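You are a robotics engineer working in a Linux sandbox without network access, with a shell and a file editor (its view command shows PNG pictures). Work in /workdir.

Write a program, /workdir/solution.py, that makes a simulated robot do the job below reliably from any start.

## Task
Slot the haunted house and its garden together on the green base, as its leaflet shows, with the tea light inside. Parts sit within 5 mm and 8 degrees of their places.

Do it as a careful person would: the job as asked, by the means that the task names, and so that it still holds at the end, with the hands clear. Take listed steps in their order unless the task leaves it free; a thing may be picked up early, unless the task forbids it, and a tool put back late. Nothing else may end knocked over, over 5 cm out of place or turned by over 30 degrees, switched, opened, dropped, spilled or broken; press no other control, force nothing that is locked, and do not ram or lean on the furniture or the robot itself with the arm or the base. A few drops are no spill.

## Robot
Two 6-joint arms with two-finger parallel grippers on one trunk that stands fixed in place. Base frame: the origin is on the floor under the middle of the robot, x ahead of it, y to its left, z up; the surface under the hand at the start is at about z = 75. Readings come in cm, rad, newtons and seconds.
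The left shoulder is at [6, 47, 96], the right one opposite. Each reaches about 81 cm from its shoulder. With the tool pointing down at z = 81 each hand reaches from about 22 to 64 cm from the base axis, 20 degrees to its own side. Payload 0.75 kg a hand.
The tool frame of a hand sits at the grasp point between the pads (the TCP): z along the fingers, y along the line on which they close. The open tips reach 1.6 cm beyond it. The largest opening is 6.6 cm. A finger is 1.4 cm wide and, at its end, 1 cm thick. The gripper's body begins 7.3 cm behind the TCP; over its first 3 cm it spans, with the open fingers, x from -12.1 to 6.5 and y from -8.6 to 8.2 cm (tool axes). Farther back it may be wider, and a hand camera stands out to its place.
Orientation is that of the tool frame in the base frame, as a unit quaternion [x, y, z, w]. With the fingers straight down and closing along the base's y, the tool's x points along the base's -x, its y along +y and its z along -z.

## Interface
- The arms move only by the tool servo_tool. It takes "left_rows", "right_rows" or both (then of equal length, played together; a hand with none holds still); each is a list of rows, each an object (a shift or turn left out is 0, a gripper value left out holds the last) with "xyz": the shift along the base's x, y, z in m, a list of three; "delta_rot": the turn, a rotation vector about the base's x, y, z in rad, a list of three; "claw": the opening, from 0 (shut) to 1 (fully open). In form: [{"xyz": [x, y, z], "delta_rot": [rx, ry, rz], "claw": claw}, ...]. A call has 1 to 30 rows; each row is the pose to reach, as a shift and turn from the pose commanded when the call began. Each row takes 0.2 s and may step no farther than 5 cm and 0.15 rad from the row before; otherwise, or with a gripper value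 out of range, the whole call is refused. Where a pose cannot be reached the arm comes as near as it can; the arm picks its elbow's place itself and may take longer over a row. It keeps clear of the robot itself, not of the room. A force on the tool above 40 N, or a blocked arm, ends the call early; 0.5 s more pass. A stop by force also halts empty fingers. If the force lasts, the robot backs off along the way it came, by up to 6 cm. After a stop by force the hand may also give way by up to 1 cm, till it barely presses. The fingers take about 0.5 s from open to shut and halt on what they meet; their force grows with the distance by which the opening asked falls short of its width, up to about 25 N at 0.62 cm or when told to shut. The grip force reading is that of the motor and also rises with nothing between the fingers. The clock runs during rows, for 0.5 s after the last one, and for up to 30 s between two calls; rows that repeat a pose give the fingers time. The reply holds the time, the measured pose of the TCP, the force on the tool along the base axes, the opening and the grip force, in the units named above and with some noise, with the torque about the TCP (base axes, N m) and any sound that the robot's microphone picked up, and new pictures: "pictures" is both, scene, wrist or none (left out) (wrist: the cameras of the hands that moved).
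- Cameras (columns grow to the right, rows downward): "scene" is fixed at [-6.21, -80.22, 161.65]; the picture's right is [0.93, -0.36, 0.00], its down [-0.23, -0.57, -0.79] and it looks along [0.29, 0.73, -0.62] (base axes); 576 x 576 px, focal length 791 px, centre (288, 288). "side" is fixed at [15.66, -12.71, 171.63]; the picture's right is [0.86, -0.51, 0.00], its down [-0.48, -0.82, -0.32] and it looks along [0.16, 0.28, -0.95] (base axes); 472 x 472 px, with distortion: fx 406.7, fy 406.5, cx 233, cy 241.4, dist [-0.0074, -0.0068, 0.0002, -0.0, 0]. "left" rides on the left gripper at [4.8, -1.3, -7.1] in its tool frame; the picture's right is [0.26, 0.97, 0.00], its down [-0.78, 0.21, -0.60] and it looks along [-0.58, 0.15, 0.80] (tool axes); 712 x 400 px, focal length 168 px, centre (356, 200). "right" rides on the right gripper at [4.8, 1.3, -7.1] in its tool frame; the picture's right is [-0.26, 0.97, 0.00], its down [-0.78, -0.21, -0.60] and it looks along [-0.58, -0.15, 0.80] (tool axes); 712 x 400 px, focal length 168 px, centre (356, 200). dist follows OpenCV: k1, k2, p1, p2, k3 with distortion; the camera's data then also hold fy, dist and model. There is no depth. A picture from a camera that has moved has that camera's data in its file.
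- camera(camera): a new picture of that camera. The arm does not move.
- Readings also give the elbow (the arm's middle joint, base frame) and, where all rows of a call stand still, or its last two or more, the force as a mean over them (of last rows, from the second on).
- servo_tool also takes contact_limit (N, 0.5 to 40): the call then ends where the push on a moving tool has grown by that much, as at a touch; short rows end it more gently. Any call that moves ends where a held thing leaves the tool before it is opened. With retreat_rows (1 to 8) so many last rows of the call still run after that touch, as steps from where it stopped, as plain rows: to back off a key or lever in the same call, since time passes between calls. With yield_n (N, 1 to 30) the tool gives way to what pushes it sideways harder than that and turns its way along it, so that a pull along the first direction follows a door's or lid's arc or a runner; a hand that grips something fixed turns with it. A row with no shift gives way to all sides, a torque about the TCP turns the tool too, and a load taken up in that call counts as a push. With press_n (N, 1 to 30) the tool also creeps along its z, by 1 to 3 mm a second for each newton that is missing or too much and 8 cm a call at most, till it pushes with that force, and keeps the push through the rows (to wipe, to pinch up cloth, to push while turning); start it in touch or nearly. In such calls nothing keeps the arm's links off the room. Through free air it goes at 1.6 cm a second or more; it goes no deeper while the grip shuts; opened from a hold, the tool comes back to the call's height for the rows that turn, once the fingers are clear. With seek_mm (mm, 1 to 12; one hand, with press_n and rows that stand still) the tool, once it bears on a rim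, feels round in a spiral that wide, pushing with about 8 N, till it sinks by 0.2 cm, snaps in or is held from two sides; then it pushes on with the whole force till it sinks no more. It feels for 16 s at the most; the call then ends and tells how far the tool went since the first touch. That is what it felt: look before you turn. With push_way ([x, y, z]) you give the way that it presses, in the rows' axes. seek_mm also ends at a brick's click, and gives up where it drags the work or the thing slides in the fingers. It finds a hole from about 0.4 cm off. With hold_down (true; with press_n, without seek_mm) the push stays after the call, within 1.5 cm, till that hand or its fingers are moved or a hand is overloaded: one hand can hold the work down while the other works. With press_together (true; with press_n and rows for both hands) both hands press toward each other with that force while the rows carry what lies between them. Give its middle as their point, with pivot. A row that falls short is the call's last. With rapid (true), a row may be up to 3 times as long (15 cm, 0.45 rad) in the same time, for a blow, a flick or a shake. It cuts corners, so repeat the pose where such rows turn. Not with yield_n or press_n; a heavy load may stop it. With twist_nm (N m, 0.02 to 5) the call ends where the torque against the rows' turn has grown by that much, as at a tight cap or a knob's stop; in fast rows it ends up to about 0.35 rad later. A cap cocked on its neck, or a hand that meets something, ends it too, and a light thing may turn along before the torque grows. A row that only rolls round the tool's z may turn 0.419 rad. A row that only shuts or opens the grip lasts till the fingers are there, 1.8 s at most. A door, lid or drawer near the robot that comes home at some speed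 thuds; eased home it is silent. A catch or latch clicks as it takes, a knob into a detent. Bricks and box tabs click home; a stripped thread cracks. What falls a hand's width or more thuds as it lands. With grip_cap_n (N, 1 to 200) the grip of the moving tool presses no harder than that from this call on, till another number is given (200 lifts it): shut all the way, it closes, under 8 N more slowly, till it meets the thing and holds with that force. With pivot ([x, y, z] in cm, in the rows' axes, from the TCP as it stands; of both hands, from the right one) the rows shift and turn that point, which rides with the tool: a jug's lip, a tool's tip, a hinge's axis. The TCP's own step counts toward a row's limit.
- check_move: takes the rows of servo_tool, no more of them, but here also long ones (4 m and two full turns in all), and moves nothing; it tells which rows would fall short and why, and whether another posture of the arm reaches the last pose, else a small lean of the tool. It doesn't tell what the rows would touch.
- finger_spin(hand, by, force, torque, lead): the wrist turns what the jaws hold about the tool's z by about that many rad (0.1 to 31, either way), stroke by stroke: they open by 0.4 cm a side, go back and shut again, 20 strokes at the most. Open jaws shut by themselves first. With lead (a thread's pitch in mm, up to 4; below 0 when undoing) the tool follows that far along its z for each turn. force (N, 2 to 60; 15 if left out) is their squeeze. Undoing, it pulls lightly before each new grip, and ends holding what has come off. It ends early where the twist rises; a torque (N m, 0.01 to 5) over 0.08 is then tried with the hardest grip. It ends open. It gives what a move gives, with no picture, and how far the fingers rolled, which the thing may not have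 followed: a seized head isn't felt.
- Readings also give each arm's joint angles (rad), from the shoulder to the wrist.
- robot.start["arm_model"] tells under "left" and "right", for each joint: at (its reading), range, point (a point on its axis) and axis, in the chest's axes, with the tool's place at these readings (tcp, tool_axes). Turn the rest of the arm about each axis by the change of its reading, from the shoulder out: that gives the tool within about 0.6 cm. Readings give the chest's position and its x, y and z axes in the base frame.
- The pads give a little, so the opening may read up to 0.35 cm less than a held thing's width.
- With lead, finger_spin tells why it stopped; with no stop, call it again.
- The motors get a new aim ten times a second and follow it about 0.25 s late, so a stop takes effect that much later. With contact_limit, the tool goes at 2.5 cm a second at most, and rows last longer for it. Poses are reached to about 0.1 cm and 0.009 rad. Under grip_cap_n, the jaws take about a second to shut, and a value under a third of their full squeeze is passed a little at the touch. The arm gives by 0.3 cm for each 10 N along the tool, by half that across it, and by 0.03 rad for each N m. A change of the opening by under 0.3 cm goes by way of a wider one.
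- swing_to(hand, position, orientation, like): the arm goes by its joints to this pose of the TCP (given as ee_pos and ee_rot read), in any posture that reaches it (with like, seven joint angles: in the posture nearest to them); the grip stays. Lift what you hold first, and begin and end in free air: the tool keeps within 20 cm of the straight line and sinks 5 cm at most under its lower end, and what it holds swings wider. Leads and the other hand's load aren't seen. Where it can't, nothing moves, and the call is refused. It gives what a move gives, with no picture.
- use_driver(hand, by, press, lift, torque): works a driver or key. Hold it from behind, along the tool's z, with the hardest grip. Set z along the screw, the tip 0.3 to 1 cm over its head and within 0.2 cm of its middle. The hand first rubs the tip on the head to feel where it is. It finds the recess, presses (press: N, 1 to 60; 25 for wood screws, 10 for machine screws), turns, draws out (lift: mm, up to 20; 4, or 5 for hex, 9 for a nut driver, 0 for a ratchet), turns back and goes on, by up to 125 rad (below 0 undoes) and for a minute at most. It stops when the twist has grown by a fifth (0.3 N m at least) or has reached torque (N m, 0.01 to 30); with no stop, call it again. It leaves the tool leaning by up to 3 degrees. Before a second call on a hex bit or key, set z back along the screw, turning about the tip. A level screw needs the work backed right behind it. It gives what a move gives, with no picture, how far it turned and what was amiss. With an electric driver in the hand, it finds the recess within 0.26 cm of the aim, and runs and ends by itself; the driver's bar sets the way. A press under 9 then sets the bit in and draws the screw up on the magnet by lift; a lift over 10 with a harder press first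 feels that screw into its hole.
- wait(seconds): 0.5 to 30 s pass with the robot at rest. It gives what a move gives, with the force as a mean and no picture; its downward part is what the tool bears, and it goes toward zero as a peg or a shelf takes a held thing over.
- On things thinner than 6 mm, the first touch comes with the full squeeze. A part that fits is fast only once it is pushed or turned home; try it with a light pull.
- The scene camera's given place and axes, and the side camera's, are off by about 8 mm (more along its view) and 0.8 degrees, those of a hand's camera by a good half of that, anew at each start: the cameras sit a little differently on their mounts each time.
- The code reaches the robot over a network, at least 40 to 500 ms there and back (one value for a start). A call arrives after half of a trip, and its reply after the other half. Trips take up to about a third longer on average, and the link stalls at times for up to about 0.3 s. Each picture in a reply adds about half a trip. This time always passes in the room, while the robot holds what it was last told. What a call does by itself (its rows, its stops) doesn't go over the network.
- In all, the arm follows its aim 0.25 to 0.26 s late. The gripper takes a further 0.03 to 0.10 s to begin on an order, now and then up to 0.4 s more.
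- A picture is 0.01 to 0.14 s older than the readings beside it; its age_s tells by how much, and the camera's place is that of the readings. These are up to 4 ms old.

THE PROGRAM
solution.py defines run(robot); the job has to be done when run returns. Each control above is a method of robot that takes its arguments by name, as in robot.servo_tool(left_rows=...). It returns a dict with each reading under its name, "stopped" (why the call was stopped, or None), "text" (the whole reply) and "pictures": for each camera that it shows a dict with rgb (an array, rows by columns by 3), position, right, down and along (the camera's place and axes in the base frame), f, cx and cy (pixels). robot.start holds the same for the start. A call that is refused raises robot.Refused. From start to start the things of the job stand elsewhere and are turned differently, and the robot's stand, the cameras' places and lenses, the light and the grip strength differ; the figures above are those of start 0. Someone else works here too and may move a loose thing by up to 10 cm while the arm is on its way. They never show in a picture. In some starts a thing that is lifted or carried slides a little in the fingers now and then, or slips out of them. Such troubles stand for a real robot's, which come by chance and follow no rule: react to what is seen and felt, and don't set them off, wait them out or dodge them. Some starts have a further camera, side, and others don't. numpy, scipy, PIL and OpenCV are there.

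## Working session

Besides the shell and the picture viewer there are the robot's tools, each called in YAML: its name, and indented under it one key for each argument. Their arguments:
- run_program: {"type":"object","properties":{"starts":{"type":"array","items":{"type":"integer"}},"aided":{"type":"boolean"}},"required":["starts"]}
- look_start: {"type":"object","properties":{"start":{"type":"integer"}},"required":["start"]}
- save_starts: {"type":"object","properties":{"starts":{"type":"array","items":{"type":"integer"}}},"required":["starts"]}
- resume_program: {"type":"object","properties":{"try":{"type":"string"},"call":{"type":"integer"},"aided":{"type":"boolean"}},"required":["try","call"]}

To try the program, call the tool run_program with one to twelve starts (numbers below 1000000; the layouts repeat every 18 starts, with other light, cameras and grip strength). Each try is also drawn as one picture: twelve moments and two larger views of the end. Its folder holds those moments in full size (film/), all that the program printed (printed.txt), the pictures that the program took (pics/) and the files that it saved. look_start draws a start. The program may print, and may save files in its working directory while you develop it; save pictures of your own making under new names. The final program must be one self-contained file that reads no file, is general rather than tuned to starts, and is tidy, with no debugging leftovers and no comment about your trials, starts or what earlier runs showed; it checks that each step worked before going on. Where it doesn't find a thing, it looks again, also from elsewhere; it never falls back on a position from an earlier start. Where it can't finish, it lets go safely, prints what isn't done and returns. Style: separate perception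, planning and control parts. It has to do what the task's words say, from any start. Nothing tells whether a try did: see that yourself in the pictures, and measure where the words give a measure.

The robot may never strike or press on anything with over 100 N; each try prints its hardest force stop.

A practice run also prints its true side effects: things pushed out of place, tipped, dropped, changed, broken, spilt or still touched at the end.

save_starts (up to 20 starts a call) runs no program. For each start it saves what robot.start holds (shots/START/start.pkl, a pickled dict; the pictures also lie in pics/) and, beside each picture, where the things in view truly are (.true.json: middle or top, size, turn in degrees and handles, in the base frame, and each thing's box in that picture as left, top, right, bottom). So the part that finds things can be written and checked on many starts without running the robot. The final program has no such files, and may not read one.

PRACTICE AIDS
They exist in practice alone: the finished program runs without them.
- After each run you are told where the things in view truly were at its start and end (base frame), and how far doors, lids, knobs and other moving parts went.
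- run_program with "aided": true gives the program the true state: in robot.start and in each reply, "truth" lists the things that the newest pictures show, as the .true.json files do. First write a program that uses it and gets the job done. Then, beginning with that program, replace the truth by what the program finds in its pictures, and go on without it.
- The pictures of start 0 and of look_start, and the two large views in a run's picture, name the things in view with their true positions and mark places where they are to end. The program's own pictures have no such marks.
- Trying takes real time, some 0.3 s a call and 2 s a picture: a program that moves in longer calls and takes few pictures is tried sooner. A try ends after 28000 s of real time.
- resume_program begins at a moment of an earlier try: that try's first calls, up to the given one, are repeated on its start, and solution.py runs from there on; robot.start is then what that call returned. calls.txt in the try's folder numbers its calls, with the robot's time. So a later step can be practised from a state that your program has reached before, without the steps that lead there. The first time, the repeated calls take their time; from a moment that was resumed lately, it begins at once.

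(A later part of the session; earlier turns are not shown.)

```bash
cd /workdir && sed -n 401,760p dev/src/m2_perception.py; sed -n 308,334p dev/src/m3_planning.py
```

```text
        likelihood = np.log(total / CLUTTER) @ weight - 0.5 * ((twists @ stiffness) * twists).sum(1)
        if width < 2 and len(twists) > 12:
            best = np.argsort(-likelihood)[:max(12, len(twists) // 2)]
            twists, pull, total, match, likelihood = (
                array[best] for array in (twists, pull, total, match, likelihood))
        information = ((match * weight) @ squares).reshape(-1, 6, 6) / width ** 2
        demand = ((pull * places).sum(2) / total * weight) @ rows / width ** 2
        twists = np.linalg.solve(information + stiffness, demand[..., None])[..., 0]
    best = likelihood.argmax()
    return twists[best], information[best], match[best], likelihood[best]


@dataclass
class Sighting:
    """How many edges of a thing a view should show, and which share of them it does."""

    amount: float = 0.0
    share: float = 0.0

    def __bool__(self):
        return bool(self.amount >= 6 and self.share >= 0.42 + 1.2 / self.amount)

    @property
    def clear(self):
        return bool(self) and self.share > CLEAR


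def pooled(sightings):
    amount = sum(sighting.amount for sighting in sightings)
    return Sighting(amount, sum(sighting.amount * sighting.share for sighting in sightings) / (amount + 1e-9))


def track(world, view, name):
    """Fits a thing's edges to a view; where they fit, the world learns from it."""
    rows = world.relative_rows(name, eye(view.side), view)
    prior = rows @ world.cov @ rows.T + 1e-12 * np.eye(6)
    gain = world.cov @ rows.T @ np.linalg.inv(prior)
    twist, trial, sighting = np.zeros(6), world, Sighting()
    for attempt in range(5):
        edges = visible_edges(trial, view, name)
        if edges.weight.sum() < 4:
            return Sighting(edges.weight.sum())
        doubt = np.percentile(np.sqrt(((edges.rows @ prior) * edges.rows).sum(1)), 80)
        reach = int(np.clip(2.5 * doubt / (1 + attempt) + 2, 3, 22))
        places, fits = edge_candidates(view, edges, reach)
        explore = int(min(25 * doubt, 120)) if doubt > 0.8 and attempt < 2 else 0
        fitted, information, match, _ = fit_twist(
            edges, places + (edges.rows @ twist)[:, None], fits, prior, twist, explore)
        shift, twist = np.abs(edges.rows @ (fitted - twist)).mean(), fitted
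        sighting = Sighting(edges.weight.sum(), match @ edges.weight / edges.weight.sum())
        if shift < 0.45:
            break
        trial = world.copy()
        trial.nudge(gain @ twist)
    if sighting:
        world.absorb(rows, twist, information @ np.linalg.inv(np.eye(6) + MODEL_ERROR @ information))
    return sighting


def track_best(world, views, name, trials, enough):
    """Fits a thing in each (handicap, world) of `trials` till it fits well enough, and adopts the best."""
    results = []
    for handicap, trial in trials:
        sightings = [track(trial, view, name) for view in views]
        results.append((any(sightings), pooled(sightings).share - handicap, trial, sightings))
        if any(sightings) and pooled(sightings).share > enough:
            break
    seen, _, trial, sightings = max(results, key=lambda result: result[:2])
    if seen:
        world.adopt(trial)
    return sightings


def fit_mount(world, views):
    """Finds how a hand's camera sits, from views of its fingers at several gaps. Returns whether it did."""
    side, trials = views[0].side, []
    for shift in itertools.product((0, -0.45, 0.45), (0, -0.45, 0.45), (0, -0.8, 0.8, -1.6, 1.6)):
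        trial = world.copy()
        trial.put(eye(side), side, CAMERA_MOUNT[side] @ pose(*shift), MOUNT_ERROR)
        trials.append((0.0, trial))
    return pooled(track_best(world, views, side, trials, 0.82)).clear


def track_base(world, views):
    """Fits the base, which is loose and may have been pushed a little."""
    pushed = world.copy()
    pushed.loosen("base", spread((0.5, 0.5, 0.01), (0.02, 0.02, 1.5)))
    return track_best(world, views, "base", ((0.0, world.copy()), (0.08, pushed)), 0.72)


def pinch_frame(world, name):
    """The tool's axes at the finger tips, in the frame of a held part."""
    return inverse(world.local[name]) @ pose(*TIP)


def measure_grip(world, views, name):
    """Finds how a part sits in the fingers, where it may have slid or turned. Returns whether it was seen."""
    pinch, trials = pinch_frame(world, name), []
    across = 2.0 if SHAPES[name].round or edgewise(name, pinch) else 0.3
    for turn, slack in ((0, 1), (0, 3), (-20, 3), (20, 3), (-40, 3), (40, 3)):
        trial = world.copy()
        trial.local[name] = pose(*TIP, pitch=turn) @ pose(*-TIP) @ world.local[name]
        trial.loosen(name, slack * spread((0.2, 0.01, 0.2), (across, 3, across)), pinch)
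        trials.append((0.04 * (slack - 1), trial))
    return any(track_best(world, views, name, trials, CLEAR))


BOARDS = ("base", "wall rack", "garden rack")
BENCH = np.array([(17.0, -40.0), (72.0, 52.0)])
COLOUR_SPREAD = np.array([0.34, 0.11, 0.12])
NEARBY = np.array(list(itertools.product(np.arange(-1.5, 1.6, 0.5), np.arange(-1.5, 1.6, 0.5), [0])))
LEANS = [np.radians(slope) * pose(yaw=yaw)[:3, 0] for slope in (25, 50, 75) for yaw in range(0, 360, 36)]


def ground(world, spots):
    """The height of the table, or of the board on it, at these places."""
    spots = np.c_[np.atleast_2d(spots)[:, :2], np.zeros(len(np.atleast_2d(spots)))]
    height = np.full(len(spots), TABLE_Z)
    for name in BOARDS:
        if name in world.local:
            local = apply(inverse(world.frame(name)), spots)[:, :2]
            height[(np.abs(local) < SHAPES[name].corners.max(0)[:2]).all(1)] = TABLE_Z + BOARD
    return height


def bedded(world, shape, frame):
    """The pose to which a shape settles from about this one, where it may lie across a board's edge."""
    for _ in range(2):
        points = apply(frame, shape.points[::2])
        middle = points.mean(0)
        rise, along_x, along_y = linprog(
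            [1, 0, 0], -np.c_[np.ones(len(points)), (points - middle)[:, :2]], points[:, 2] - ground(world, points),
            bounds=[(None, None), (-0.3, 0.3), (-0.3, 0.3)]).x
        frame = from_twist([*middle + rise * UP, along_y, -along_x, 0]) @ moved(frame, -middle)
    return frame


class Evidence:
    """How much better than by chance, or by the known things, a material explains each pixel."""

    def __init__(self, world, view):
        self.view, self.maps = view, {}
        self.camera = world.frame(eye(view.side), view)
        self.tones = tone(cv2.GaussianBlur(view.rgb, (0, 0), 0.7))
        cells = np.clip((self.tones - [2.4, -1.6, -1.6]) / COLOUR_SPREAD, 0, 31.9).astype(int)
        counts = np.bincount((cells @ [1024, 32, 1]).ravel(), minlength=32 ** 3).reshape(32, 32, 32)
        density = gaussian_filter(counts / counts.sum(), 0.8)[tuple(np.moveaxis(cells, -1, 0))]
        pixels = np.stack(np.meshgrid(*(np.arange(0, size, 2) + 0.5 for size in view.size)), -1)
        _, material, rise, depth = (
            found.reshape(pixels.shape[:2]).repeat(2, 0).repeat(2, 1)
            for found in render(view, self.camera, world.scene(view), pixels.reshape(-1, 2), 1))
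        self.depth = cv2.erode(depth.astype(np.float32), np.ones((3, 3)))
        expected, explained = tone(shaded(material, rise)), 0
        for shift in ((0, 0), (3, 0), (-3, 0), (0, 3), (0, -3)):
            known = np.roll(material != OPEN, shift, (0, 1))
            explained = np.maximum(explained, known * self._density(np.roll(expected, shift, (0, 1))))
        self.chance = density + explained + 2e-4 + 0.01 * (material == PAPER)

    def _density(self, expected):
        return np.exp(-0.5 * (((self.tones - expected) / COLOUR_SPREAD) ** 2).sum(-1)) / 15.7

    def map(self, material, rise):
        if (material, rise) not in self.maps:
            density = self._density(tone(shaded(material, np.array(rise))))
            self.maps[material, rise] = np.log(0.2 + np.minimum(0.8 * density / self.chance, 12))
        return self.maps[material, rise]

    def weigh(self, skin, rest, shifts, floor=-np.inf):
        """The evidence for a surface in this pose at each of these shifts, and its visible area."""
        points, normals = apply(rest, skin[:, :3]), skin[:, 3:6] @ rest[:3, :3].T
        result = np.zeros((2, len(shifts)))
        looks = np.where(normals[:, 2] > -0.8, 3 * skin[:, 6] + np.round(2 * np.maximum(normals[:, 2], 0)), -1)
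        for look in np.unique(looks[looks >= 0]).astype(int):
            chosen = looks == look
            rays = (points[chosen] + (shifts - self.camera[:3, 3])[:, None]).astype(np.float32)
            seen = rays @ self.camera[:3, :3].astype(np.float32)
            pixels = self.view.project(seen)
            column, row = np.moveaxis(np.clip(pixels + 0.5, 0, self.view.size - 1).astype(int), -1, 0)
            weight = np.maximum(-(unit(rays) * normals[chosen]).sum(2), 0) * skin[chosen, 7]
            weight *= self.view.holds(pixels) & (seen[..., 2] > 2) & (seen[..., 2] < self.depth[row, column] + 0.8)
            evidence = np.maximum(self.map(look // 3, look % 3 / 2)[row, column], floor)
            result += (weight * evidence).sum(1), weight.sum(1)
        return result

    def of(self, world, name, skin):
        """The evidence for a thing where another world has it, and its visible area."""
        self.camera = world.frame(eye(self.view.side), self.view)
        return self.weigh(skin, world.frame(name), np.zeros((1, 3)))[:, 0]


def contents(world, name):
    """The parts that stand in a board, or that come in it, with their places."""
    if name in world.local:
        return {part: world.local[part] for part in world.things() if world.parent[part] == name}
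    return {plate: place for plate, (rack, place) in RACKED.items() if rack == name}


def full_skin(name, riders):
    """The surface of a thing together with that of its contents."""
    skins = [SHAPES[name].skin]
    for part, place in riders.items():
        skin = SHAPES[part].skin[::4]
        skins.append(np.c_[apply(place, skin[:, :3]), skin[:, 3:6] @ place[:3, :3].T, skin[:, 6], 12 * skin[:, 7]])
    return np.concatenate(skins)


def thinned(skin, count):
    return skin[np.random.default_rng(0).permutation(len(skin))[:count]]


def grounded(world, shape, frame, turn):
    """The pose after a turn about the centre, by a rotation vector, with the shape just touching the ground."""
    centre = apply(frame, shape.centre)
    frame = from_twist([*centre, *turn]) @ moved(frame, -centre)
    corners = apply(frame, shape.corners)
    return moved(frame, (ground(world, corners) - corners[:, 2]).max() * UP)


def distinct(shape, found, most, apart):
    """The best of these (evidence, pose) that differ from each other by a share of the shape's radius."""
    kept = []
    for total, frame in sorted(found, key=lambda entry: -entry[0]):
        if len(kept) < most and all(mismatch(shape, frame, known) > apart * shape.radius for _, known in kept):
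            kept.append((total, frame))
    return kept


def likely_poses(world, evidences, name, skin, bounds, decoys):
    """The poses on the bench, within these bounds, in which a thing best explains the colours."""
    def best_near(frame):
        total = sum(evidence.weigh(skin, frame, NEARBY)[0] for evidence in evidences)
        return total.max(), moved(frame, NEARBY[total.argmax()])

    shape, found, leaning = SHAPES[name], [], []
    pitch = np.clip(shape.radius / 12, 0.3, 1.0)
    spots = np.stack(np.meshgrid(*(np.arange(low, high, pitch) for low, high in bounds.T)), -1).reshape(-1, 2)
    spots = np.c_[spots, np.full(len(spots), TABLE_Z) if name in BOARDS else ground(world, spots)]
    rough = sum(evidence.weigh(thinned(skin, 50), resting(shape, shape.rests[0], yaw), spots[::2], 0)[0]
                for evidence in evidences for yaw in ((0,) if shape.round else (0, 90)))
    near = np.zeros(len(spots), bool)
    for decoy in decoys:
        rough[np.linalg.norm((spots[::2] - decoy)[:, :2], axis=1) < 3] = -1
    for _ in range(4):
        distance = np.linalg.norm(spots - spots[::2][rough.argmax()], axis=1)
        near |= distance < 0.25 * shape.radius + 1.5 * pitch
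        rough[distance[::2] < 0.5 * shape.radius + 1] = -1
    skin = thinned(skin, 220)
    for tip in shape.rests:
        for yaw in np.arange(0, 360 if tip or not shape.round else 1, 20 if shape.round else 8):
            rest = resting(shape, tip, yaw)
            total = sum(evidence.weigh(skin, rest, spots[near])[0] for evidence in evidences)
            found += [(total[k], moved(rest, spots[near][k])) for k in np.argsort(-total)[:8]]
    if shape.kind in ("plate", "roof"):
        for _, frame in sorted(found, key=lambda entry: -entry[0])[:120:3]:
            if np.ptp(ground(world, apply(frame, shape.corners))):
                total, frame = best_near(bedded(world, shape, frame))
                found.append((total, bedded(world, shape, frame)))
    if shape.waists:
        leaning = [best_near(grounded(world, shape, frame, turn))
                   for _, frame in distinct(shape, found, 4, 0.4) for turn in LEANS]
        for draws in np.random.default_rng(0).standard_normal((3, 10, 3)) * np.radians([[[12]], [[7]], [[4]]]):
            leaning += [best_near(grounded(world, shape, frame, turn))
                        for _, frame in distinct(shape, leaning, 3, 0.25) for turn in draws]
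    return [frame for total, frame in distinct(shape, found, 5, 0.4) + distinct(shape, leaning, 2, 0.25) if total > 0]


def mismatch(shape, first, second):
    """How far two poses of a shape are apart at most, apart from its symmetry."""
    points = shape.corners * [0, 0, 1] if shape.round else shape.corners
    return min(np.linalg.norm(apply(first @ pose(yaw=yaw), points) - apply(second, points), axis=1).max()
               for yaw in ((0,) if shape.kind == "fixture" else (0, 180)))


def lay(world, name, frame, shift=0.3, turn=5.0):
    """Enters a thing as lying at about this pose."""
    shape = SHAPES[name]
    centre = pose(*apply(frame, shape.centre))
    steady = shape.kind not in ("pumpkin", "plate") and angle_between(frame[:3, 2], UP) < 1.5
    wobble = 0.08 if steady else 4.0 if shape.round or propped(name, frame) else 2.5
    doubt = spread((shift, shift, 0.02 + 0.03 * wobble), (wobble, wobble, turn))
    world.put(name, None, frame, doubt, inverse(frame) @ centre)


def overlaps(world, name, decoys):
    """Whether a thing lies where another of its kind does, or a decoy."""
    twins = [world.centre(thing) for thing in world.things() if thing != name and SHAPES[thing] is SHAPES[name]]
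    return any(np.linalg.norm(spot - world.centre(name)) < 2 for spot in [*twins, *decoys])


def rolled(world, name):
    """All the poses in which a round thing may lie at its spot, which its outline hardly tells apart."""
    shape, centre = SHAPES[name], world.centre(name)
    spot = np.r_[centre[:2], ground(world, centre)]
    return [moved(resting(shape, tip, yaw), spot) for tip in shape.rests for yaw in range(0, 360 if tip else 1, 24)]


@dataclass
class Fit:
    """A world with a thing entered in it, the share of its edges that show and what its colours say."""

    world: World
    share: float
    colour: float


def find(world, views, name, around=None, guesses=(), least=0.45, decoys=()):
    """Searches views for a thing and enters it if it is there.

    It is sought lying on the bench, near `around` or anywhere, and at each (parent, pose) of `guesses`,
    but not at the spots of `decoys`. The `least` share of its edges has to show, and more where its
    colours speak less for it.
    """
    def fitted(candidates):
        for parent, local in candidates:
            trial = blank.copy()
            if parent is None:
                lay(trial, name, local, np.clip(shape.radius / 16, 0.3, 1.0), 12 if shape.round else 4)
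            else:
                trial.put(name, parent, local, spread(0.25, 3))
            for part, place in riders.items():
                trial.put(part, name, place, IN_SLOT)
            sightings = [track(trial, view, name) for view in views]
            amount = pooled(sightings).amount
            matched = sum(sighting.amount * sighting.share for sighting in sightings if sighting)
            total, area = sum(evidence.of(trial, name, skin) for evidence in evidences)
            needed = max(least, 0.68 - 0.5 * total / (area + 1e-9))
            if matched > max(needed * amount, 4 * shape.radius) and total > -0.4 * area:
                if not overlaps(trial, name, decoys):
                    yield Fit(trial, matched / amount, total + 0.4 * area)

    shape, riders, blank = SHAPES[name], contents(world, name), world.copy()
    for thing in (name, *riders):
        blank.forget(thing)
    bounds = BENCH if around is None else np.clip(around[:2] + [[-13], [13]], *BENCH)
    skin, evidences = full_skin(name, riders), [Evidence(blank, view) for view in views]
    lying = [(None, frame) for frame in likely_poses(blank, evidences, name, skin, bounds, decoys)]
    best = max(fitted([*guesses, *lying]), key=lambda fit: fit.colour * fit.share ** 2, default=None)
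    if best and shape.kind == "pumpkin" and best.world.parent[name] is None:
        others = fitted((None, frame) for frame in rolled(best.world, name))
        best = max([best, *others], key=lambda fit: fit.share + 0.04 * (fit is best))
    if best:
        world.adopt(best.world)
    return best is not None
    twists = (0, -22, 22, -44, 44, -66, 66) if shape.kind == "pumpkin" else (0,)
    return [(pose(0, hold.y, hold.z, pitch=twist, roll=tilt) @ GRIP_AXES @ pose(*-pad(name)),
             hold.cost + abs(twist) / 4)
            for hold in shape.pinches for twist in twists for tilt in range(-limit, limit + 1, 18 if twist else 9)]


def spins(name):
    """The turns about its own z that leave a part as it is."""
    return [pose(yaw=yaw) for yaw in range(0, 360, 15 if SHAPES[name].round else 180)]


def levelled(name, frame):
    """The pose of a round part, spun so that its y is level. A plate that is propped low is gripped as if so spun."""
    rise = frame[2, :2]
    if SHAPES[name].round and np.linalg.norm(rise) > 0.2 or propped(name, frame) and abs(rise[0]) > 0.66:
        return frame @ pose(yaw=np.degrees(np.arctan2(rise[1], rise[0])))
    return frame


class Handling:
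    """Rates the ways in which the arms can take a part from a pose or leave it there.

    The part has to go straight up from that pose, or come straight down to it, by `rise`. The grip that
    a hand already has on it is measured, so it needs no room for the error of a grasp.
    """

    def __init__(self, world, name, frame, taking, rise=0.0):
```

```bash
cd /workdir && head -c 600 runs/048_start104/calls.txt; ls runs/048_start104 runs/048_start104/pics | head -20; grep -c . solution.py; grep -n "open(\|pickle\|DEV\|trace" solution.py; cp solution.py dev/bak/clean_A.py
```

```text
1 1.8 s servo_tool
2 3.3 s servo_tool
3 4.2 s servo_tool
4 5.6 s servo_tool
5 6.6 s servo_tool
6 8.0 s servo_tool
7 8.9 s servo_tool
8 10.9 s servo_tool
9 12.3 s servo_tool
10 13.2 s servo_tool
11 14.6 s servo_tool
12 15.5 s servo_tool
13 17.9 s servo_tool
14 18.8 s servo_tool
15 21.0 s servo_tool
16 22.9 s servo_tool
17 23.8 s servo_tool
18 44.2 s servo_tool
19 46.1 s servo_tool
20 47.0 s servo_tool
21 79.0 s servo_tool
22 79.9 s servo_tool
23 84.9 s servo_tool
24 85.8 s servo_tool
25 94.4 s servo_tool
26 95.3 s servo_tool
27 101.8 s servo_tool
28 102.6 s servo_tool
29 110.5 s servo_tool
30 1runs/048_start104:
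calls.txt
end.pkl
film
film.png
log.pkl
looks.pkl
pics
printed.txt
solution.py
state_122.pkl
state_153.pkl
state_196.pkl
state_247.pkl
state_287.pkl
state_317.pkl
state_428.pkl
state_507.pkl
state_53.pkl
state_543.pkl
2303
```

run_program:
  starts: [116,117,118,119,120,122,123,125,126,128,129,130]

```text
start 116: the program ran to its end; ended at 1742 s after 841 calls; force stops 0; side effects: none; picture: runs/052_start116/film.png
truly, at the start (base frame, cm): slotted lawn base middle [31.6, 10.4, 75.7], turned -93.0 degrees; rear house wall middle [47.5, 34.5, 81.2], turned -90.0 degrees; door house wall middle [43.3, 34.5, 81.2], turned -90.0 degrees; short house wall middle [39.1, 34.5, 78.8], turned -90.0 degrees; short house wall middle [34.9, 34.5, 78.8], turned -90.0 degrees; plywood bat middle [35.8, -17.8, 77.2], turned -90.0 degrees; forked tree middle [44.2, -9.8, 80.9], turned -90.0 degrees; tall tree middle [44.2, -18.4, 80.9], turned -90.0 degrees; plywood moon middle [48.4, -14.0, 81.5], turned -90.0 degrees; plywood ghost middle [40.0, -18.0, 78.8], turned -90.0 degrees; plywood gravestone middle [35.8, -9.8, 77.9], turned -90.0 degrees; picket fence middle [30.7, 34.5, 77.4], turned -90.0 degrees; picket fence middle [26.5, 34.5, 77.4], turned -90.0 degrees; garden gate middle [40.0, -9.8, 78.3], turned -90.0 degrees; wooden pumpkin middle [24.5, -12.8, 76.8], turned 52.0 degrees; wooden pumpkin middle [56.2, -15.9, 76.3], turned -75.0 degrees
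truly, at the end (base frame, cm): slotted lawn base middle [31.4, 10.3, 75.7], turned -93.0 degrees; rear house wall middle [37.8, 10.0, 81.2], turned -93.0 degrees; door house wall middle [31.3, 10.3, 81.2], turned -93.0 degrees; short house wall middle [34.3, 6.2, 79.8], turned -3.0 degrees; short house wall middle [34.7, 14.2, 79.8], turned 177.0 degrees; plywood bat middle [34.6, 10.2, 89.0], turned -93.0 degrees; forked tree middle [36.3, 20.0, 80.9], turned -93.0 degrees; tall tree middle [36.3, 20.0, 81.9], turned -4.0 degrees; plywood moon middle [37.2, -0.3, 81.5], turned 87.0 degrees; plywood ghost middle [31.9, 0.0, 78.8], turned -94.0 degrees; plywood gravestone middle [29.2, 20.5, 77.9], turned -93.0 degrees; picket fence middle [23.6, 2.9, 77.4], turned -93.0 degrees; picket fence middle [24.5, 18.5, 77.4], turned -93.0 degrees; garden gate middle [24.0, 10.8, 78.3], turned -93.0 degrees; wooden pumpkin middle [27.8, 14.8, 77.5], turned 166.0 degrees; wooden pumpkin middle [27.2, 5.3, 77.5], turned 47.0 degrees
bat: it does not show in its place
All parts are in their places.

start 117: the program ran to its end; ended at 1483 s after 761 calls; force stops 0; side effects: none; picture: runs/052_start117/film.png
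truly, at the start (base frame, cm): slotted lawn base middle [37.6, 12.9, 75.7], turned -95.0 degrees; rear house wall middle [52.5, 34.5, 81.2], turned -90.0 degrees; door house wall middle [48.3, 34.5, 81.2], turned -90.0 degrees; short house wall middle [44.1, 34.5, 78.8], turned -90.0 degrees; short house wall middle [39.9, 34.5, 78.8], turned -90.0 degrees; plywood bat middle [40.8, -17.8, 77.2], turned -90.0 degrees; forked tree middle [49.2, -9.8, 80.9], turned -90.0 degrees; tall tree middle [49.2, -18.4, 80.9], turned -90.0 degrees; plywood moon middle [53.4, -14.0, 81.5], turned -90.0 degrees; plywood ghost middle [45.0, -18.0, 78.8], turned -90.0 degrees; plywood gravestone middle [40.8, -9.8, 77.9], turned -90.0 degrees; picket fence middle [35.7, 34.5, 77.4], turned -90.0 degrees; picket fence middle [31.5, 34.5, 77.4], turned -90.0 degrees; garden gate middle [45.0, -9.8, 78.3], turned -90.0 degrees; wooden pumpkin middle [36.5, -23.7, 76.8], turned -167.0 degrees; wooden pumpkin middle [30.9, -10.6, 76.8], turned -56.0 degrees
truly, at the end (base frame, cm): slotted lawn base middle [38.0, 13.2, 75.7], turned -96.0 degrees; rear house wall middle [44.2, 12.6, 81.2], turned -95.0 degrees; door house wall middle [37.8, 13.2, 81.2], turned -95.0 degrees; short house wall middle [40.6, 8.9, 79.8], turned -5.0 degrees; short house wall middle [41.3, 16.8, 79.8], turned -5.0 degrees; plywood bat middle [41.0, 12.9, 89.0], turned -95.0 degrees; forked tree middle [43.3, 22.6, 80.9], turned -96.0 degrees; tall tree middle [43.3, 22.6, 81.9], turned -6.0 degrees; plywood moon middle [43.4, 2.3, 81.5], turned -95.0 degrees; plywood ghost middle [38.0, 2.7, 78.8], turned -96.0 degrees; plywood gravestone middle [36.2, 23.3, 77.9], turned -96.0 degrees; picket fence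 middle [29.9, 6.1, 77.4], turned -96.0 degrees; picket fence middle [31.4, 21.6, 77.4], turned -96.0 degrees; garden gate middle [30.7, 13.9, 78.3], turned -95.0 degrees; wooden pumpkin middle [33.7, 8.4, 77.5], turned 112.0 degrees; wooden pumpkin middle [34.6, 17.7, 77.5], turned -32.0 degrees
All parts are in their places.

start 118: the program ran to its end; ended at 1776 s after 908 calls; force stops 0; side effects: none; picture: runs/052_start118/film.png
truly, at the start (base frame, cm): slotted lawn base middle [32.2, 11.8, 75.7], turned -95.0 degrees; rear house wall middle [47.5, 34.5, 81.2], turned -90.0 degrees; door house wall middle [43.3, 34.5, 81.2], turned -90.0 degrees; short house wall middle [39.1, 34.5, 78.8], turned -90.0 degrees; short house wall middle [34.9, 34.5, 78.8], turned -90.0 degrees; plywood bat middle [35.8, -17.8, 77.2], turned -90.0 degrees; forked tree middle [44.2, -9.8, 80.9], turned -90.0 degrees; tall tree middle [44.2, -18.4, 80.9], turned -90.0 degrees; plywood moon middle [48.4, -14.0, 81.5], turned -90.0 degrees; plywood ghost middle [40.0, -18.0, 78.8], turned -90.0 degrees; plywood gravestone middle [35.8, -9.8, 77.9], turned -90.0 degrees; picket fence middle [30.7, 34.5, 77.4], turned -90.0 degrees; picket fence middle [26.5, 34.5, 77.4], turned -90.0 degrees; garden gate middle [40.0, -9.8, 78.3], turned -90.0 degrees; wooden pumpkin middle [28.1, -25.5, 76.3], turned 158.0 degrees; wooden pumpkin middle [24.9, -16.0, 76.8], turned 86.0 degrees
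truly, at the end (base frame, cm): slotted lawn base middle [32.3, 11.7, 75.7], turned -95.0 degrees; rear house wall middle [38.4, 11.2, 81.2], turned -95.0 degrees; door house wall middle [32.1, 11.8, 81.2], turned -95.0 degrees; short house wall middle [34.9, 7.5, 79.8], turned -5.0 degrees; short house wall middle [35.6, 15.5, 79.8], turned 175.0 degrees; plywood bat middle [35.3, 11.5, 89.0], turned -95.0 degrees; forked tree middle [37.4, 21.3, 80.9], turned -96.0 degrees; tall tree middle [37.4, 21.3, 81.9], turned -6.0 degrees; plywood moon middle [37.7, 0.9, 81.5], turned 85.0 degrees; plywood ghost middle [32.4, 1.4, 78.8], turned -95.0 degrees; plywood gravestone middle [30.4, 21.9, 77.9], turned -96.0 degrees; picket fence middle [24.3, 4.6, 77.4], turned -95.0 degrees; picket fence middle [25.6, 20.1, 77.4], turned -95.0 degrees; garden gate middle [24.9, 12.4, 78.3], turned -95.0 degrees; wooden pumpkin middle [28.0, 6.9, 77.5], turned -70.0 degrees; wooden pumpkin middle [28.8, 16.2, 77.5], turned -162.0 degrees
second side wall: it does not go in
All parts are in their places.

start 119: the program ran to its end; ended at 1885 s after 804 calls; force stops 0; side effects: none; picture: runs/052_start119/film.png
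truly, at the start (base frame, cm): slotted lawn base middle [33.2, 10.8, 75.7], turned -92.0 degrees; rear house wall middle [47.5, 34.5, 81.2], turned -90.0 degrees; door house wall middle [43.3, 34.5, 81.2], turned -90.0 degrees; short house wall middle [39.1, 34.5, 78.8], turned -90.0 degrees; short house wall middle [34.9, 34.5, 78.8], turned -90.0 degrees; plywood bat middle [35.8, -17.8, 77.2], turned -90.0 degrees; forked tree middle [44.2, -9.8, 80.9], turned -90.0 degrees; tall tree middle [44.2, -18.4, 80.9], turned -90.0 degrees; plywood moon middle [48.4, -14.0, 81.5], turned -90.0 degrees; plywood ghost middle [40.0, -18.0, 78.8], turned -90.0 degrees; plywood gravestone middle [35.8, -9.8, 77.9], turned -90.0 degrees; picket fence middle [30.7, 34.5, 77.4], turned -90.0 degrees; picket fence middle [26.5, 34.5, 77.4], turned -90.0 degrees; garden gate middle [40.0, -9.8, 78.3], turned -90.0 degrees; wooden pumpkin middle [34.7, -23.6, 76.8], turned 166.0 degrees; wooden pumpkin middle [47.9, 3.9, 76.8], turned 13.0 degrees
truly, at the end (base frame, cm): slotted lawn base middle [33.6, 10.7, 75.7], turned -92.0 degrees; rear house wall middle [39.8, 10.5, 81.2], turned -92.0 degrees; door house wall middle [33.4, 10.7, 81.2], turned -92.0 degrees; short house wall middle [36.5, 6.6, 79.8], turned -2.0 degrees; short house wall middle [36.7, 14.6, 79.8], turned 178.0 degrees; plywood bat middle [36.6, 10.8, 89.0], turned -92.0 degrees; forked tree middle [38.1, 20.6, 80.9], turned -92.0 degrees; tall tree middle [38.1, 20.6, 81.9], turned -2.0 degrees; plywood moon middle [39.7, 0.2, 81.5], turned 88.0 degrees; plywood ghost middle [34.3, 0.4, 78.8], turned -92.0 degrees; plywood gravestone middle [31.1, 20.8, 77.9], turned -91.0 degrees; picket fence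 middle [26.0, 3.2, 77.4], turned -91.0 degrees; picket fence middle [26.4, 18.8, 77.4], turned -92.0 degrees; garden gate middle [26.2, 11.0, 78.3], turned -92.0 degrees; wooden pumpkin middle [29.6, 5.6, 77.5], turned 77.0 degrees; wooden pumpkin middle [29.9, 15.0, 77.5], turned 145.0 degrees
first pumpkin: it has turned in the fingers
first pumpkin: it has turned in the fingers
All parts are in their places.

start 120: the program ran to its end; ended at 2507 s after 1258 calls; force stops 0; side effects: none; picture: runs/052_start120/film.png
truly, at the start (base frame, cm): slotted lawn base middle [37.1, 15.4, 75.7], turned -89.0 degrees; rear house wall middle [52.5, 39.5, 81.2], turned -90.0 degrees; door house wall middle [48.3, 39.5, 81.2], turned -90.0 degrees; short house wall middle [44.1, 39.5, 78.8], turned -90.0 degrees; short house wall middle [39.9, 39.5, 78.8], turned -90.0 degrees; plywood bat middle [40.8, -12.8, 77.2], turned -90.0 degrees; forked tree middle [49.2, -4.8, 80.9], turned -90.0 degrees; tall tree middle [49.2, -13.4, 80.9], turned -90.0 degrees; plywood moon middle [53.4, -9.0, 81.5], turned -90.0 degrees; plywood ghost middle [45.0, -13.0, 78.8], turned -90.0 degrees; plywood gravestone middle [40.8, -4.8, 77.9], turned -90.0 degrees; picket fence middle [35.7, 39.5, 77.4], turned -90.0 degrees; picket fence middle [31.5, 39.5, 77.4], turned -90.0 degrees; garden gate middle [45.0, -4.8, 78.3], turned -90.0 degrees; wooden pumpkin middle [29.0, -3.6, 76.8], turned 111.0 degrees; wooden pumpkin middle [29.1, -13.7, 76.8], turned 129.0 degrees
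truly, at the end (base frame, cm): slotted lawn base middle [37.4, 15.3, 75.7], turned -89.0 degrees; rear house wall middle [43.6, 15.5, 81.2], turned -89.0 degrees; door house wall middle [37.2, 15.3, 81.2], turned -89.0 degrees; short house wall middle [40.5, 11.4, 79.8], turned 1.0 degrees; short house wall middle [40.4, 19.4, 79.8], turned -179.0 degrees; plywood bat middle [40.4, 15.4, 89.0], turned -86.0 degrees; forked tree middle [49.1, -4.9, 80.9], turned -92.0 degrees; tall tree middle [49.2, -13.4, 80.9], turned -90.0 degrees; plywood moon middle [44.0, 5.2, 81.5], turned -88.0 degrees; plywood ghost middle [38.7, 5.1, 78.8], turned -89.0 degrees; picket fence middle [30.2, 7.3, 77.4], turned -88.0 degrees; picket fence middle [29.8, 22.9, 77.4], turned 91.0 degrees; garden gate middle [30.0, 15.2, 78.3], turned -89.0 degrees; wooden pumpkin middle [33.5, 19.4, 77.5], turned 12.0 degrees; wooden pumpkin middle [33.7, 9.9, 77.5], turned -147.0 degrees; battery tea light middle [40.4, 15.3, 77.9], turned 57.0 degrees
forked tree: it sticks
forked tree: it sticks
forked tree: it sticks
forked tree: it sticks
forked tree: it sticks
forked tree: it sticks
forked tree: it sticks
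forked tree: it sticks
forked tree: it sticks
forked tree: it sticks
forked tree: it sticks
forked tree: it sticks
forked tree: it sticks
forked tree: it sticks
forked tree: it sticks
forked tree: it sticks
forked tree: it sticks
forked tree: it sticks
forked tree: it sticks
forked tree: it sticks
forked tree: it sticks
forked tree: it sticks
forked tree: it sticks
forked tree: it sticks
Not done: forked tree, tall tree

start 122: the program ran to its end; ended at 1681 s after 775 calls; force stops 0; side effects: none; picture: runs/052_start122/film.png
truly, at the start (base frame, cm): slotted lawn base middle [41.3, 11.5, 75.7], turned -91.0 degrees; rear house wall middle [57.5, 34.5, 81.2], turned -90.0 degrees; door house wall middle [53.3, 34.5, 81.2], turned -90.0 degrees; short house wall middle [49.1, 34.5, 78.8], turned -90.0 degrees; short house wall middle [44.9, 34.5, 78.8], turned -90.0 degrees; plywood bat middle [45.8, -17.8, 77.2], turned -90.0 degrees; forked tree middle [54.2, -9.8, 80.9], turned -90.0 degrees; tall tree middle [54.2, -18.4, 80.9], turned -90.0 degrees; plywood moon middle [58.4, -14.0, 81.5], turned -90.0 degrees; plywood ghost middle [50.0, -18.0, 78.8], turned -90.0 degrees; plywood gravestone middle [45.8, -9.8, 77.9], turned -90.0 degrees; picket fence middle [40.7, 34.5, 77.4], turned -90.0 degrees; picket fence middle [36.5, 34.5, 77.4], turned -90.0 degrees; garden gate middle [50.0, -9.8, 78.3], turned -90.0 degrees; wooden pumpkin middle [53.3, -24.8, 76.8], turned -154.0 degrees; wooden pumpkin middle [33.6, -14.9, 76.8], turned 108.0 degrees
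truly, at the end (base frame, cm): slotted lawn base middle [41.6, 11.7, 75.7], turned -91.0 degrees; rear house wall middle [47.8, 11.6, 81.2], turned -91.0 degrees; door house wall middle [41.4, 11.8, 81.2], turned -91.0 degrees; short house wall middle [44.5, 7.7, 79.8], turned 178.0 degrees; short house wall middle [44.7, 15.7, 79.8], turned 178.0 degrees; plywood bat middle [44.7, 11.7, 89.0], turned -92.0 degrees; forked tree middle [46.0, 21.6, 80.9], turned 89.0 degrees; tall tree middle [46.1, 21.6, 81.9], turned -1.0 degrees; plywood moon middle [47.8, 1.3, 81.5], turned -92.0 degrees; plywood ghost middle [42.4, 1.4, 78.8], turned -91.0 degrees; plywood gravestone middle [39.1, 21.8, 77.9], turned -91.0 degrees; picket fence middle [34.1, 4.2, 77.4], turned -91.0 degrees; picket fence middle [34.4, 19.8, 77.4], turned -92.0 degrees; garden gate middle [34.3, 12.0, 78.3], turned -91.0 degrees; wooden pumpkin middle [37.6, 6.7, 77.5], turned -54.0 degrees; wooden pumpkin middle [37.9, 16.0, 77.5], turned 177.0 degrees
All parts are in their places.

start 123: the program ran to its end; ended at 2063 s after 890 calls; force stops 0; side effects: none; picture: runs/052_start123/film.png
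truly, at the start (base frame, cm): slotted lawn base middle [31.5, 13.3, 75.7], turned -90.0 degrees; rear house wall middle [47.5, 34.5, 81.2], turned -90.0 degrees; door house wall middle [43.3, 34.5, 81.2], turned -90.0 degrees; short house wall middle [39.1, 34.5, 78.8], turned -90.0 degrees; short house wall middle [34.9, 34.5, 78.8], turned -90.0 degrees; plywood bat middle [35.8, -17.8, 77.2], turned -90.0 degrees; forked tree middle [44.2, -9.8, 80.9], turned -90.0 degrees; tall tree middle [44.2, -18.4, 80.9], turned -90.0 degrees; plywood moon middle [48.4, -14.0, 81.5], turned -90.0 degrees; plywood ghost middle [40.0, -18.0, 78.8], turned -90.0 degrees; plywood gravestone middle [35.8, -9.8, 77.9], turned -90.0 degrees; picket fence middle [30.7, 34.5, 77.4], turned -90.0 degrees; picket fence middle [26.5, 34.5, 77.4], turned -90.0 degrees; garden gate middle [40.0, -9.8, 78.3], turned -90.0 degrees; wooden pumpkin middle [48.2, -25.9, 76.8], turned 152.0 degrees; wooden pumpkin middle [39.8, -25.9, 76.8], turned 125.0 degrees
truly, at the end (base frame, cm): slotted lawn base middle [31.6, 13.3, 75.7], turned -90.0 degrees; rear house wall middle [37.7, 13.3, 81.2], turned -90.0 degrees; door house wall middle [31.4, 13.3, 81.2], turned -90.0 degrees; short house wall middle [34.5, 9.3, 79.8], turned 0.0 degrees; short house wall middle [34.5, 17.4, 79.8], turned 180.0 degrees; plywood bat middle [34.4, 13.3, 89.0], turned -90.0 degrees; forked tree middle [35.7, 23.2, 80.9], turned -90.0 degrees; tall tree middle [35.8, 23.2, 81.9], turned -1.0 degrees; plywood moon middle [37.9, 3.0, 81.5], turned 90.0 degrees; plywood ghost middle [32.5, 3.0, 78.8], turned -91.0 degrees; plywood gravestone middle [28.8, 23.3, 77.9], turned -89.0 degrees; picket fence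 middle [24.1, 5.5, 77.4], turned -90.0 degrees; picket fence middle [24.2, 21.1, 77.4], turned -90.0 degrees; garden gate middle [24.2, 13.4, 78.3], turned -90.0 degrees; wooden pumpkin middle [27.6, 8.1, 77.5], turned 79.0 degrees; wooden pumpkin middle [27.7, 17.5, 77.5], turned -101.0 degrees
second pumpkin: it lies otherwise than it did
second pumpkin: the fingers did not get round it
All parts are in their places.

start 125: the program ran to its end; ended at 1538 s after 739 calls; force stops 0; side effects: none; picture: runs/052_start125/film.png
truly, at the start (base frame, cm): slotted lawn base middle [38.4, 11.5, 75.7], turned -90.0 degrees; rear house wall middle [52.5, 34.5, 81.2], turned -90.0 degrees; door house wall middle [48.3, 34.5, 81.2], turned -90.0 degrees; short house wall middle [44.1, 34.5, 78.8], turned -90.0 degrees; short house wall middle [39.9, 34.5, 78.8], turned -90.0 degrees; plywood bat middle [40.8, -17.8, 77.2], turned -90.0 degrees; forked tree middle [49.2, -9.8, 80.9], turned -90.0 degrees; tall tree middle [49.2, -18.4, 80.9], turned -90.0 degrees; plywood moon middle [53.4, -14.0, 81.5], turned -90.0 degrees; plywood ghost middle [45.0, -18.0, 78.8], turned -90.0 degrees; plywood gravestone middle [40.8, -9.8, 77.9], turned -90.0 degrees; picket fence middle [35.7, 34.5, 77.4], turned -90.0 degrees; picket fence middle [31.5, 34.5, 77.4], turned -90.0 degrees; garden gate middle [45.0, -9.8, 78.3], turned -90.0 degrees; wooden pumpkin middle [57.3, -20.6, 76.8], turned -59.0 degrees; wooden pumpkin middle [29.1, -12.5, 76.8], turned -85.0 degrees
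truly, at the end (base frame, cm): slotted lawn base middle [38.7, 11.5, 75.7], turned -91.0 degrees; rear house wall middle [44.9, 11.4, 81.2], turned -91.0 degrees; door house wall middle [38.5, 11.5, 81.2], turned -91.0 degrees; short house wall middle [41.7, 7.4, 79.8], turned -1.0 degrees; short house wall middle [41.8, 15.4, 79.8], turned -1.0 degrees; plywood bat middle [41.7, 11.4, 89.0], turned -90.0 degrees; forked tree middle [43.2, 21.5, 80.9], turned 89.0 degrees; tall tree middle [43.1, 21.5, 81.9], turned 0.0 degrees; plywood moon middle [45.3, 1.1, 81.5], turned -91.0 degrees; plywood ghost middle [39.6, 1.1, 78.8], turned -91.0 degrees; plywood gravestone middle [36.1, 21.6, 77.9], turned -90.0 degrees; picket fence middle [31.2, 3.8, 77.4], turned -91.0 degrees; picket fence middle [31.4, 19.4, 77.4], turned -91.0 degrees; garden gate middle [31.4, 11.7, 78.3], turned -91.0 degrees; wooden pumpkin middle [34.8, 6.4, 77.5], turned -54.0 degrees; wooden pumpkin middle [34.9, 15.7, 77.5], turned -4.0 degrees
All parts are in their places.

start 126: the program ran to its end; ended at 2416 s after 1244 calls; force stops 1, the hardest at 40 N; side effects: none; picture: runs/052_start126/film.png
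truly, at the start (base frame, cm): slotted lawn base middle [32.9, 8.3, 75.7], turned -92.0 degrees; rear house wall middle [47.5, 34.5, 81.2], turned -90.0 degrees; door house wall middle [43.3, 34.5, 81.2], turned -90.0 degrees; short house wall middle [39.1, 34.5, 78.8], turned -90.0 degrees; short house wall middle [34.9, 34.5, 78.8], turned -90.0 degrees; plywood bat middle [35.8, -17.8, 77.2], turned -90.0 degrees; forked tree middle [44.2, -9.8, 80.9], turned -90.0 degrees; tall tree middle [44.2, -18.4, 80.9], turned -90.0 degrees; plywood moon middle [48.4, -14.0, 81.5], turned -90.0 degrees; plywood ghost middle [40.0, -18.0, 78.8], turned -90.0 degrees; plywood gravestone middle [35.8, -9.8, 77.9], turned -90.0 degrees; picket fence middle [30.7, 34.5, 77.4], turned -90.0 degrees; picket fence middle [26.5, 34.5, 77.4], turned -90.0 degrees; garden gate middle [40.0, -9.8, 78.3], turned -90.0 degrees; wooden pumpkin middle [51.8, 4.3, 76.8], turned -88.0 degrees; wooden pumpkin middle [26.4, -21.0, 76.8], turned 132.0 degrees
truly, at the end (base frame, cm): slotted lawn base middle [33.0, 8.2, 75.7], turned -92.0 degrees; rear house wall middle [39.2, 8.0, 81.2], turned -92.0 degrees; door house wall middle [32.8, 8.1, 81.2], turned -91.0 degrees; short house wall middle [35.9, 4.1, 79.8], turned -2.0 degrees; short house wall middle [36.2, 12.0, 79.8], turned 178.0 degrees; plywood bat middle [36.1, -17.6, 77.6], turned -90.0 degrees; forked tree middle [37.6, 18.0, 80.9], turned -92.0 degrees; tall tree middle [37.6, 18.0, 81.9], turned -2.0 degrees; plywood moon middle [39.2, -2.3, 81.5], turned -92.0 degrees; plywood ghost middle [33.8, -2.2, 78.8], turned -92.0 degrees; plywood gravestone middle [30.5, 18.3, 77.9], turned -92.0 degrees; picket fence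 middle [25.4, 0.6, 77.4], turned -92.0 degrees; picket fence middle [25.8, 16.1, 77.4], turned -92.0 degrees; garden gate middle [25.7, 8.4, 78.3], turned -91.0 degrees; wooden pumpkin middle [29.3, 12.5, 77.5], turned -95.0 degrees; wooden pumpkin middle [29.1, 3.1, 77.5], turned -27.0 degrees
bat: it sticks
bat: it sticks
bat: it sticks
bat: it sticks
bat: it sticks
bat: it sticks
bat: it sticks
bat: it sticks
bat: it sticks
bat: it sticks
bat: it sticks
bat: it sticks
bat: it sticks
bat: it sticks
bat: it sticks
bat: it sticks
bat: it sticks
bat: it sticks
bat: it sticks
bat: it sticks
bat: it sticks
bat: it sticks
bat: it sticks
bat: it sticks
Not done: bat

start 128: the program ran to its end; ended at 2694 s after 1048 calls; force stops 0; side effects: none; picture: runs/052_start128/film.png
truly, at the start (base frame, cm): slotted lawn base middle [37.9, 10.9, 75.7], turned -84.0 degrees; rear house wall middle [52.5, 34.5, 81.2], turned -90.0 degrees; door house wall middle [48.3, 34.5, 81.2], turned -90.0 degrees; short house wall middle [44.1, 34.5, 78.8], turned -90.0 degrees; short house wall middle [39.9, 34.5, 78.8], turned -90.0 degrees; plywood bat middle [40.8, -17.8, 77.2], turned -90.0 degrees; forked tree middle [49.2, -9.8, 80.9], turned -90.0 degrees; tall tree middle [49.2, -18.4, 80.9], turned -90.0 degrees; plywood moon middle [53.4, -14.0, 81.5], turned -90.0 degrees; plywood ghost middle [45.0, -18.0, 78.8], turned -90.0 degrees; plywood gravestone middle [40.8, -9.8, 77.9], turned -90.0 degrees; picket fence middle [35.7, 34.5, 77.4], turned -90.0 degrees; picket fence middle [31.5, 34.5, 77.4], turned -90.0 degrees; garden gate middle [45.0, -9.8, 78.3], turned -90.0 degrees; wooden pumpkin middle [56.2, -25.8, 76.8], turned -94.0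 degrees; wooden pumpkin middle [29.0, -15.8, 76.8], turned 98.0 degrees
truly, at the end (base frame, cm): slotted lawn base middle [37.7, 10.9, 75.7], turned -84.0 degrees; rear house wall middle [43.9, 11.4, 81.2], turned -84.0 degrees; door house wall middle [37.5, 10.8, 81.2], turned -84.0 degrees; short house wall middle [41.2, 7.1, 79.8], turned 6.0 degrees; short house wall middle [40.3, 15.1, 79.8], turned 6.0 degrees; plywood bat middle [42.3, -27.5, 76.7], turned 88.0 degrees; forked tree middle [41.2, 21.3, 80.9], turned -84.0 degrees; tall tree middle [41.0, 21.3, 81.9], turned 6.0 degrees; plywood moon middle [45.1, 1.3, 81.5], turned -84.0 degrees; plywood ghost middle [39.8, 0.7, 78.8], turned -84.0 degrees; plywood gravestone middle [33.9, 20.5, 77.9], turned -84.0 degrees; picket fence middle [31.2, 2.3, 77.4], turned -84.0 degrees; picket fence middle [29.5, 17.9, 77.4], turned -84.0 degrees; garden gate middle [30.4, 10.2, 78.3], turned -85.0 degrees; wooden pumpkin middle [34.4, 5.3, 77.5], turned -71.0 degrees; wooden pumpkin middle [33.4, 14.7, 77.5], turned 179.0 degrees
tea light: it did not stay where it was put
bat: it is not in the fingers
bat: it was not found
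bat: no grip was found for it
bat: no grip was found for it
bat: no grip was found for it
bat: no grip was found for it
bat: no grip was found for it
bat: no grip was found for it
bat: no grip was found for it
bat: it lies otherwise than it did
bat: it lies otherwise than it did
bat: no grip was found for it
bat: it is not where it was
bat: no grip was found for it
Not done: bat

start 129: the program ran to its end; ended at 1759 s after 835 calls; force stops 0; side effects: none; picture: runs/052_start129/film.png
truly, at the start (base frame, cm): slotted lawn base middle [32.7, 16.2, 75.7], turned -88.0 degrees; rear house wall middle [47.5, 39.5, 81.2], turned -90.0 degrees; door house wall middle [43.3, 39.5, 81.2], turned -90.0 degrees; short house wall middle [39.1, 39.5, 78.8], turned -90.0 degrees; short house wall middle [34.9, 39.5, 78.8], turned -90.0 degrees; plywood bat middle [35.8, -12.8, 77.2], turned -90.0 degrees; forked tree middle [44.2, -4.8, 80.9], turned -90.0 degrees; tall tree middle [44.2, -13.4, 80.9], turned -90.0 degrees; plywood moon middle [48.4, -9.0, 81.5], turned -90.0 degrees; plywood ghost middle [40.0, -13.0, 78.8], turned -90.0 degrees; plywood gravestone middle [35.8, -4.8, 77.9], turned -90.0 degrees; picket fence middle [30.7, 39.5, 77.4], turned -90.0 degrees; picket fence middle [26.5, 39.5, 77.4], turned -90.0 degrees; garden gate middle [40.0, -4.8, 78.3], turned -90.0 degrees; wooden pumpkin middle [24.1, -15.5, 76.8], turned -108.0 degrees; wooden pumpkin middle [47.6, -19.3, 76.3], turned 131.0 degrees
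truly, at the end (base frame, cm): slotted lawn base middle [32.8, 16.3, 75.7], turned -88.0 degrees; rear house wall middle [39.0, 16.5, 81.2], turned -88.0 degrees; door house wall middle [32.6, 16.3, 81.2], turned -88.0 degrees; short house wall middle [36.0, 12.4, 79.8], turned 2.0 degrees; short house wall middle [35.6, 20.4, 79.8], turned -178.0 degrees; plywood bat middle [35.9, 16.4, 89.0], turned -87.0 degrees; forked tree middle [36.8, 26.4, 80.9], turned -88.0 degrees; tall tree middle [36.8, 26.4, 81.9], turned 2.0 degrees; plywood moon middle [39.6, 6.3, 81.5], turned -87.0 degrees; plywood ghost middle [34.2, 6.1, 78.8], turned -88.0 degrees; plywood gravestone middle [29.7, 26.3, 77.9], turned -88.0 degrees; picket fence middle [25.7, 8.3, 77.4], turned -88.0 degrees; picket fence middle [25.2, 23.8, 77.4], turned -88.0 degrees; garden gate middle [25.5, 16.1, 78.3], turned -88.0 degrees; wooden pumpkin middle [28.8, 20.4, 77.5], turned 21.0 degrees; wooden pumpkin middle [29.2, 11.0, 77.5], turned -176.0 degrees
All parts are in their places.

start 130: the program ran to its end; ended at 1600 s after 779 calls; force stops 0; side effects: none; picture: runs/052_start130/film.png
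truly, at the start (base frame, cm): slotted lawn base middle [37.5, 13.9, 75.7], turned -86.0 degrees; rear house wall middle [52.5, 39.5, 81.2], turned -90.0 degrees; door house wall middle [48.3, 39.5, 81.2], turned -90.0 degrees; short house wall middle [44.1, 39.5, 78.8], turned -90.0 degrees; short house wall middle [39.9, 39.5, 78.8], turned -90.0 degrees; plywood bat middle [40.8, -12.8, 77.2], turned -90.0 degrees; forked tree middle [49.2, -4.8, 80.9], turned -90.0 degrees; tall tree middle [49.2, -13.4, 80.9], turned -90.0 degrees; plywood moon middle [53.4, -9.0, 81.5], turned -90.0 degrees; plywood ghost middle [45.0, -13.0, 78.8], turned -90.0 degrees; plywood gravestone middle [40.8, -4.8, 77.9], turned -90.0 degrees; picket fence middle [35.7, 39.5, 77.4], turned -90.0 degrees; picket fence middle [31.5, 39.5, 77.4], turned -90.0 degrees; garden gate middle [45.0, -4.8, 78.3], turned -90.0 degrees; wooden pumpkin middle [60.2, -10.7, 76.8], turned -122.0 degrees; wooden pumpkin middle [56.4, 0.5, 76.8], turned 57.0 degrees
truly, at the end (base frame, cm): slotted lawn base middle [37.5, 14.3, 75.7], turned -85.0 degrees; rear house wall middle [43.7, 14.7, 81.2], turned -85.0 degrees; door house wall middle [37.3, 14.3, 81.2], turned -85.0 degrees; short house wall middle [40.8, 10.5, 79.8], turned 4.0 degrees; short house wall middle [40.2, 18.5, 79.8], turned 4.0 degrees; plywood bat middle [40.5, 14.5, 89.0], turned -84.0 degrees; forked tree middle [41.0, 24.6, 80.9], turned -85.0 degrees; tall tree middle [40.9, 24.7, 81.9], turned 5.0 degrees; plywood moon middle [44.7, 4.5, 81.5], turned -85.0 degrees; plywood ghost middle [39.3, 4.1, 78.8], turned -86.0 degrees; plywood gravestone middle [33.9, 24.0, 77.9], turned -85.0 degrees; picket fence middle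 [30.7, 5.9, 77.4], turned -85.0 degrees; picket fence middle [29.4, 21.4, 77.4], turned -85.0 degrees; garden gate middle [30.1, 13.7, 78.3], turned -85.0 degrees; wooden pumpkin middle [34.0, 8.8, 77.5], turned -147.0 degrees; wooden pumpkin middle [33.3, 18.2, 77.5], turned 135.0 degrees
All parts are in their places.
```

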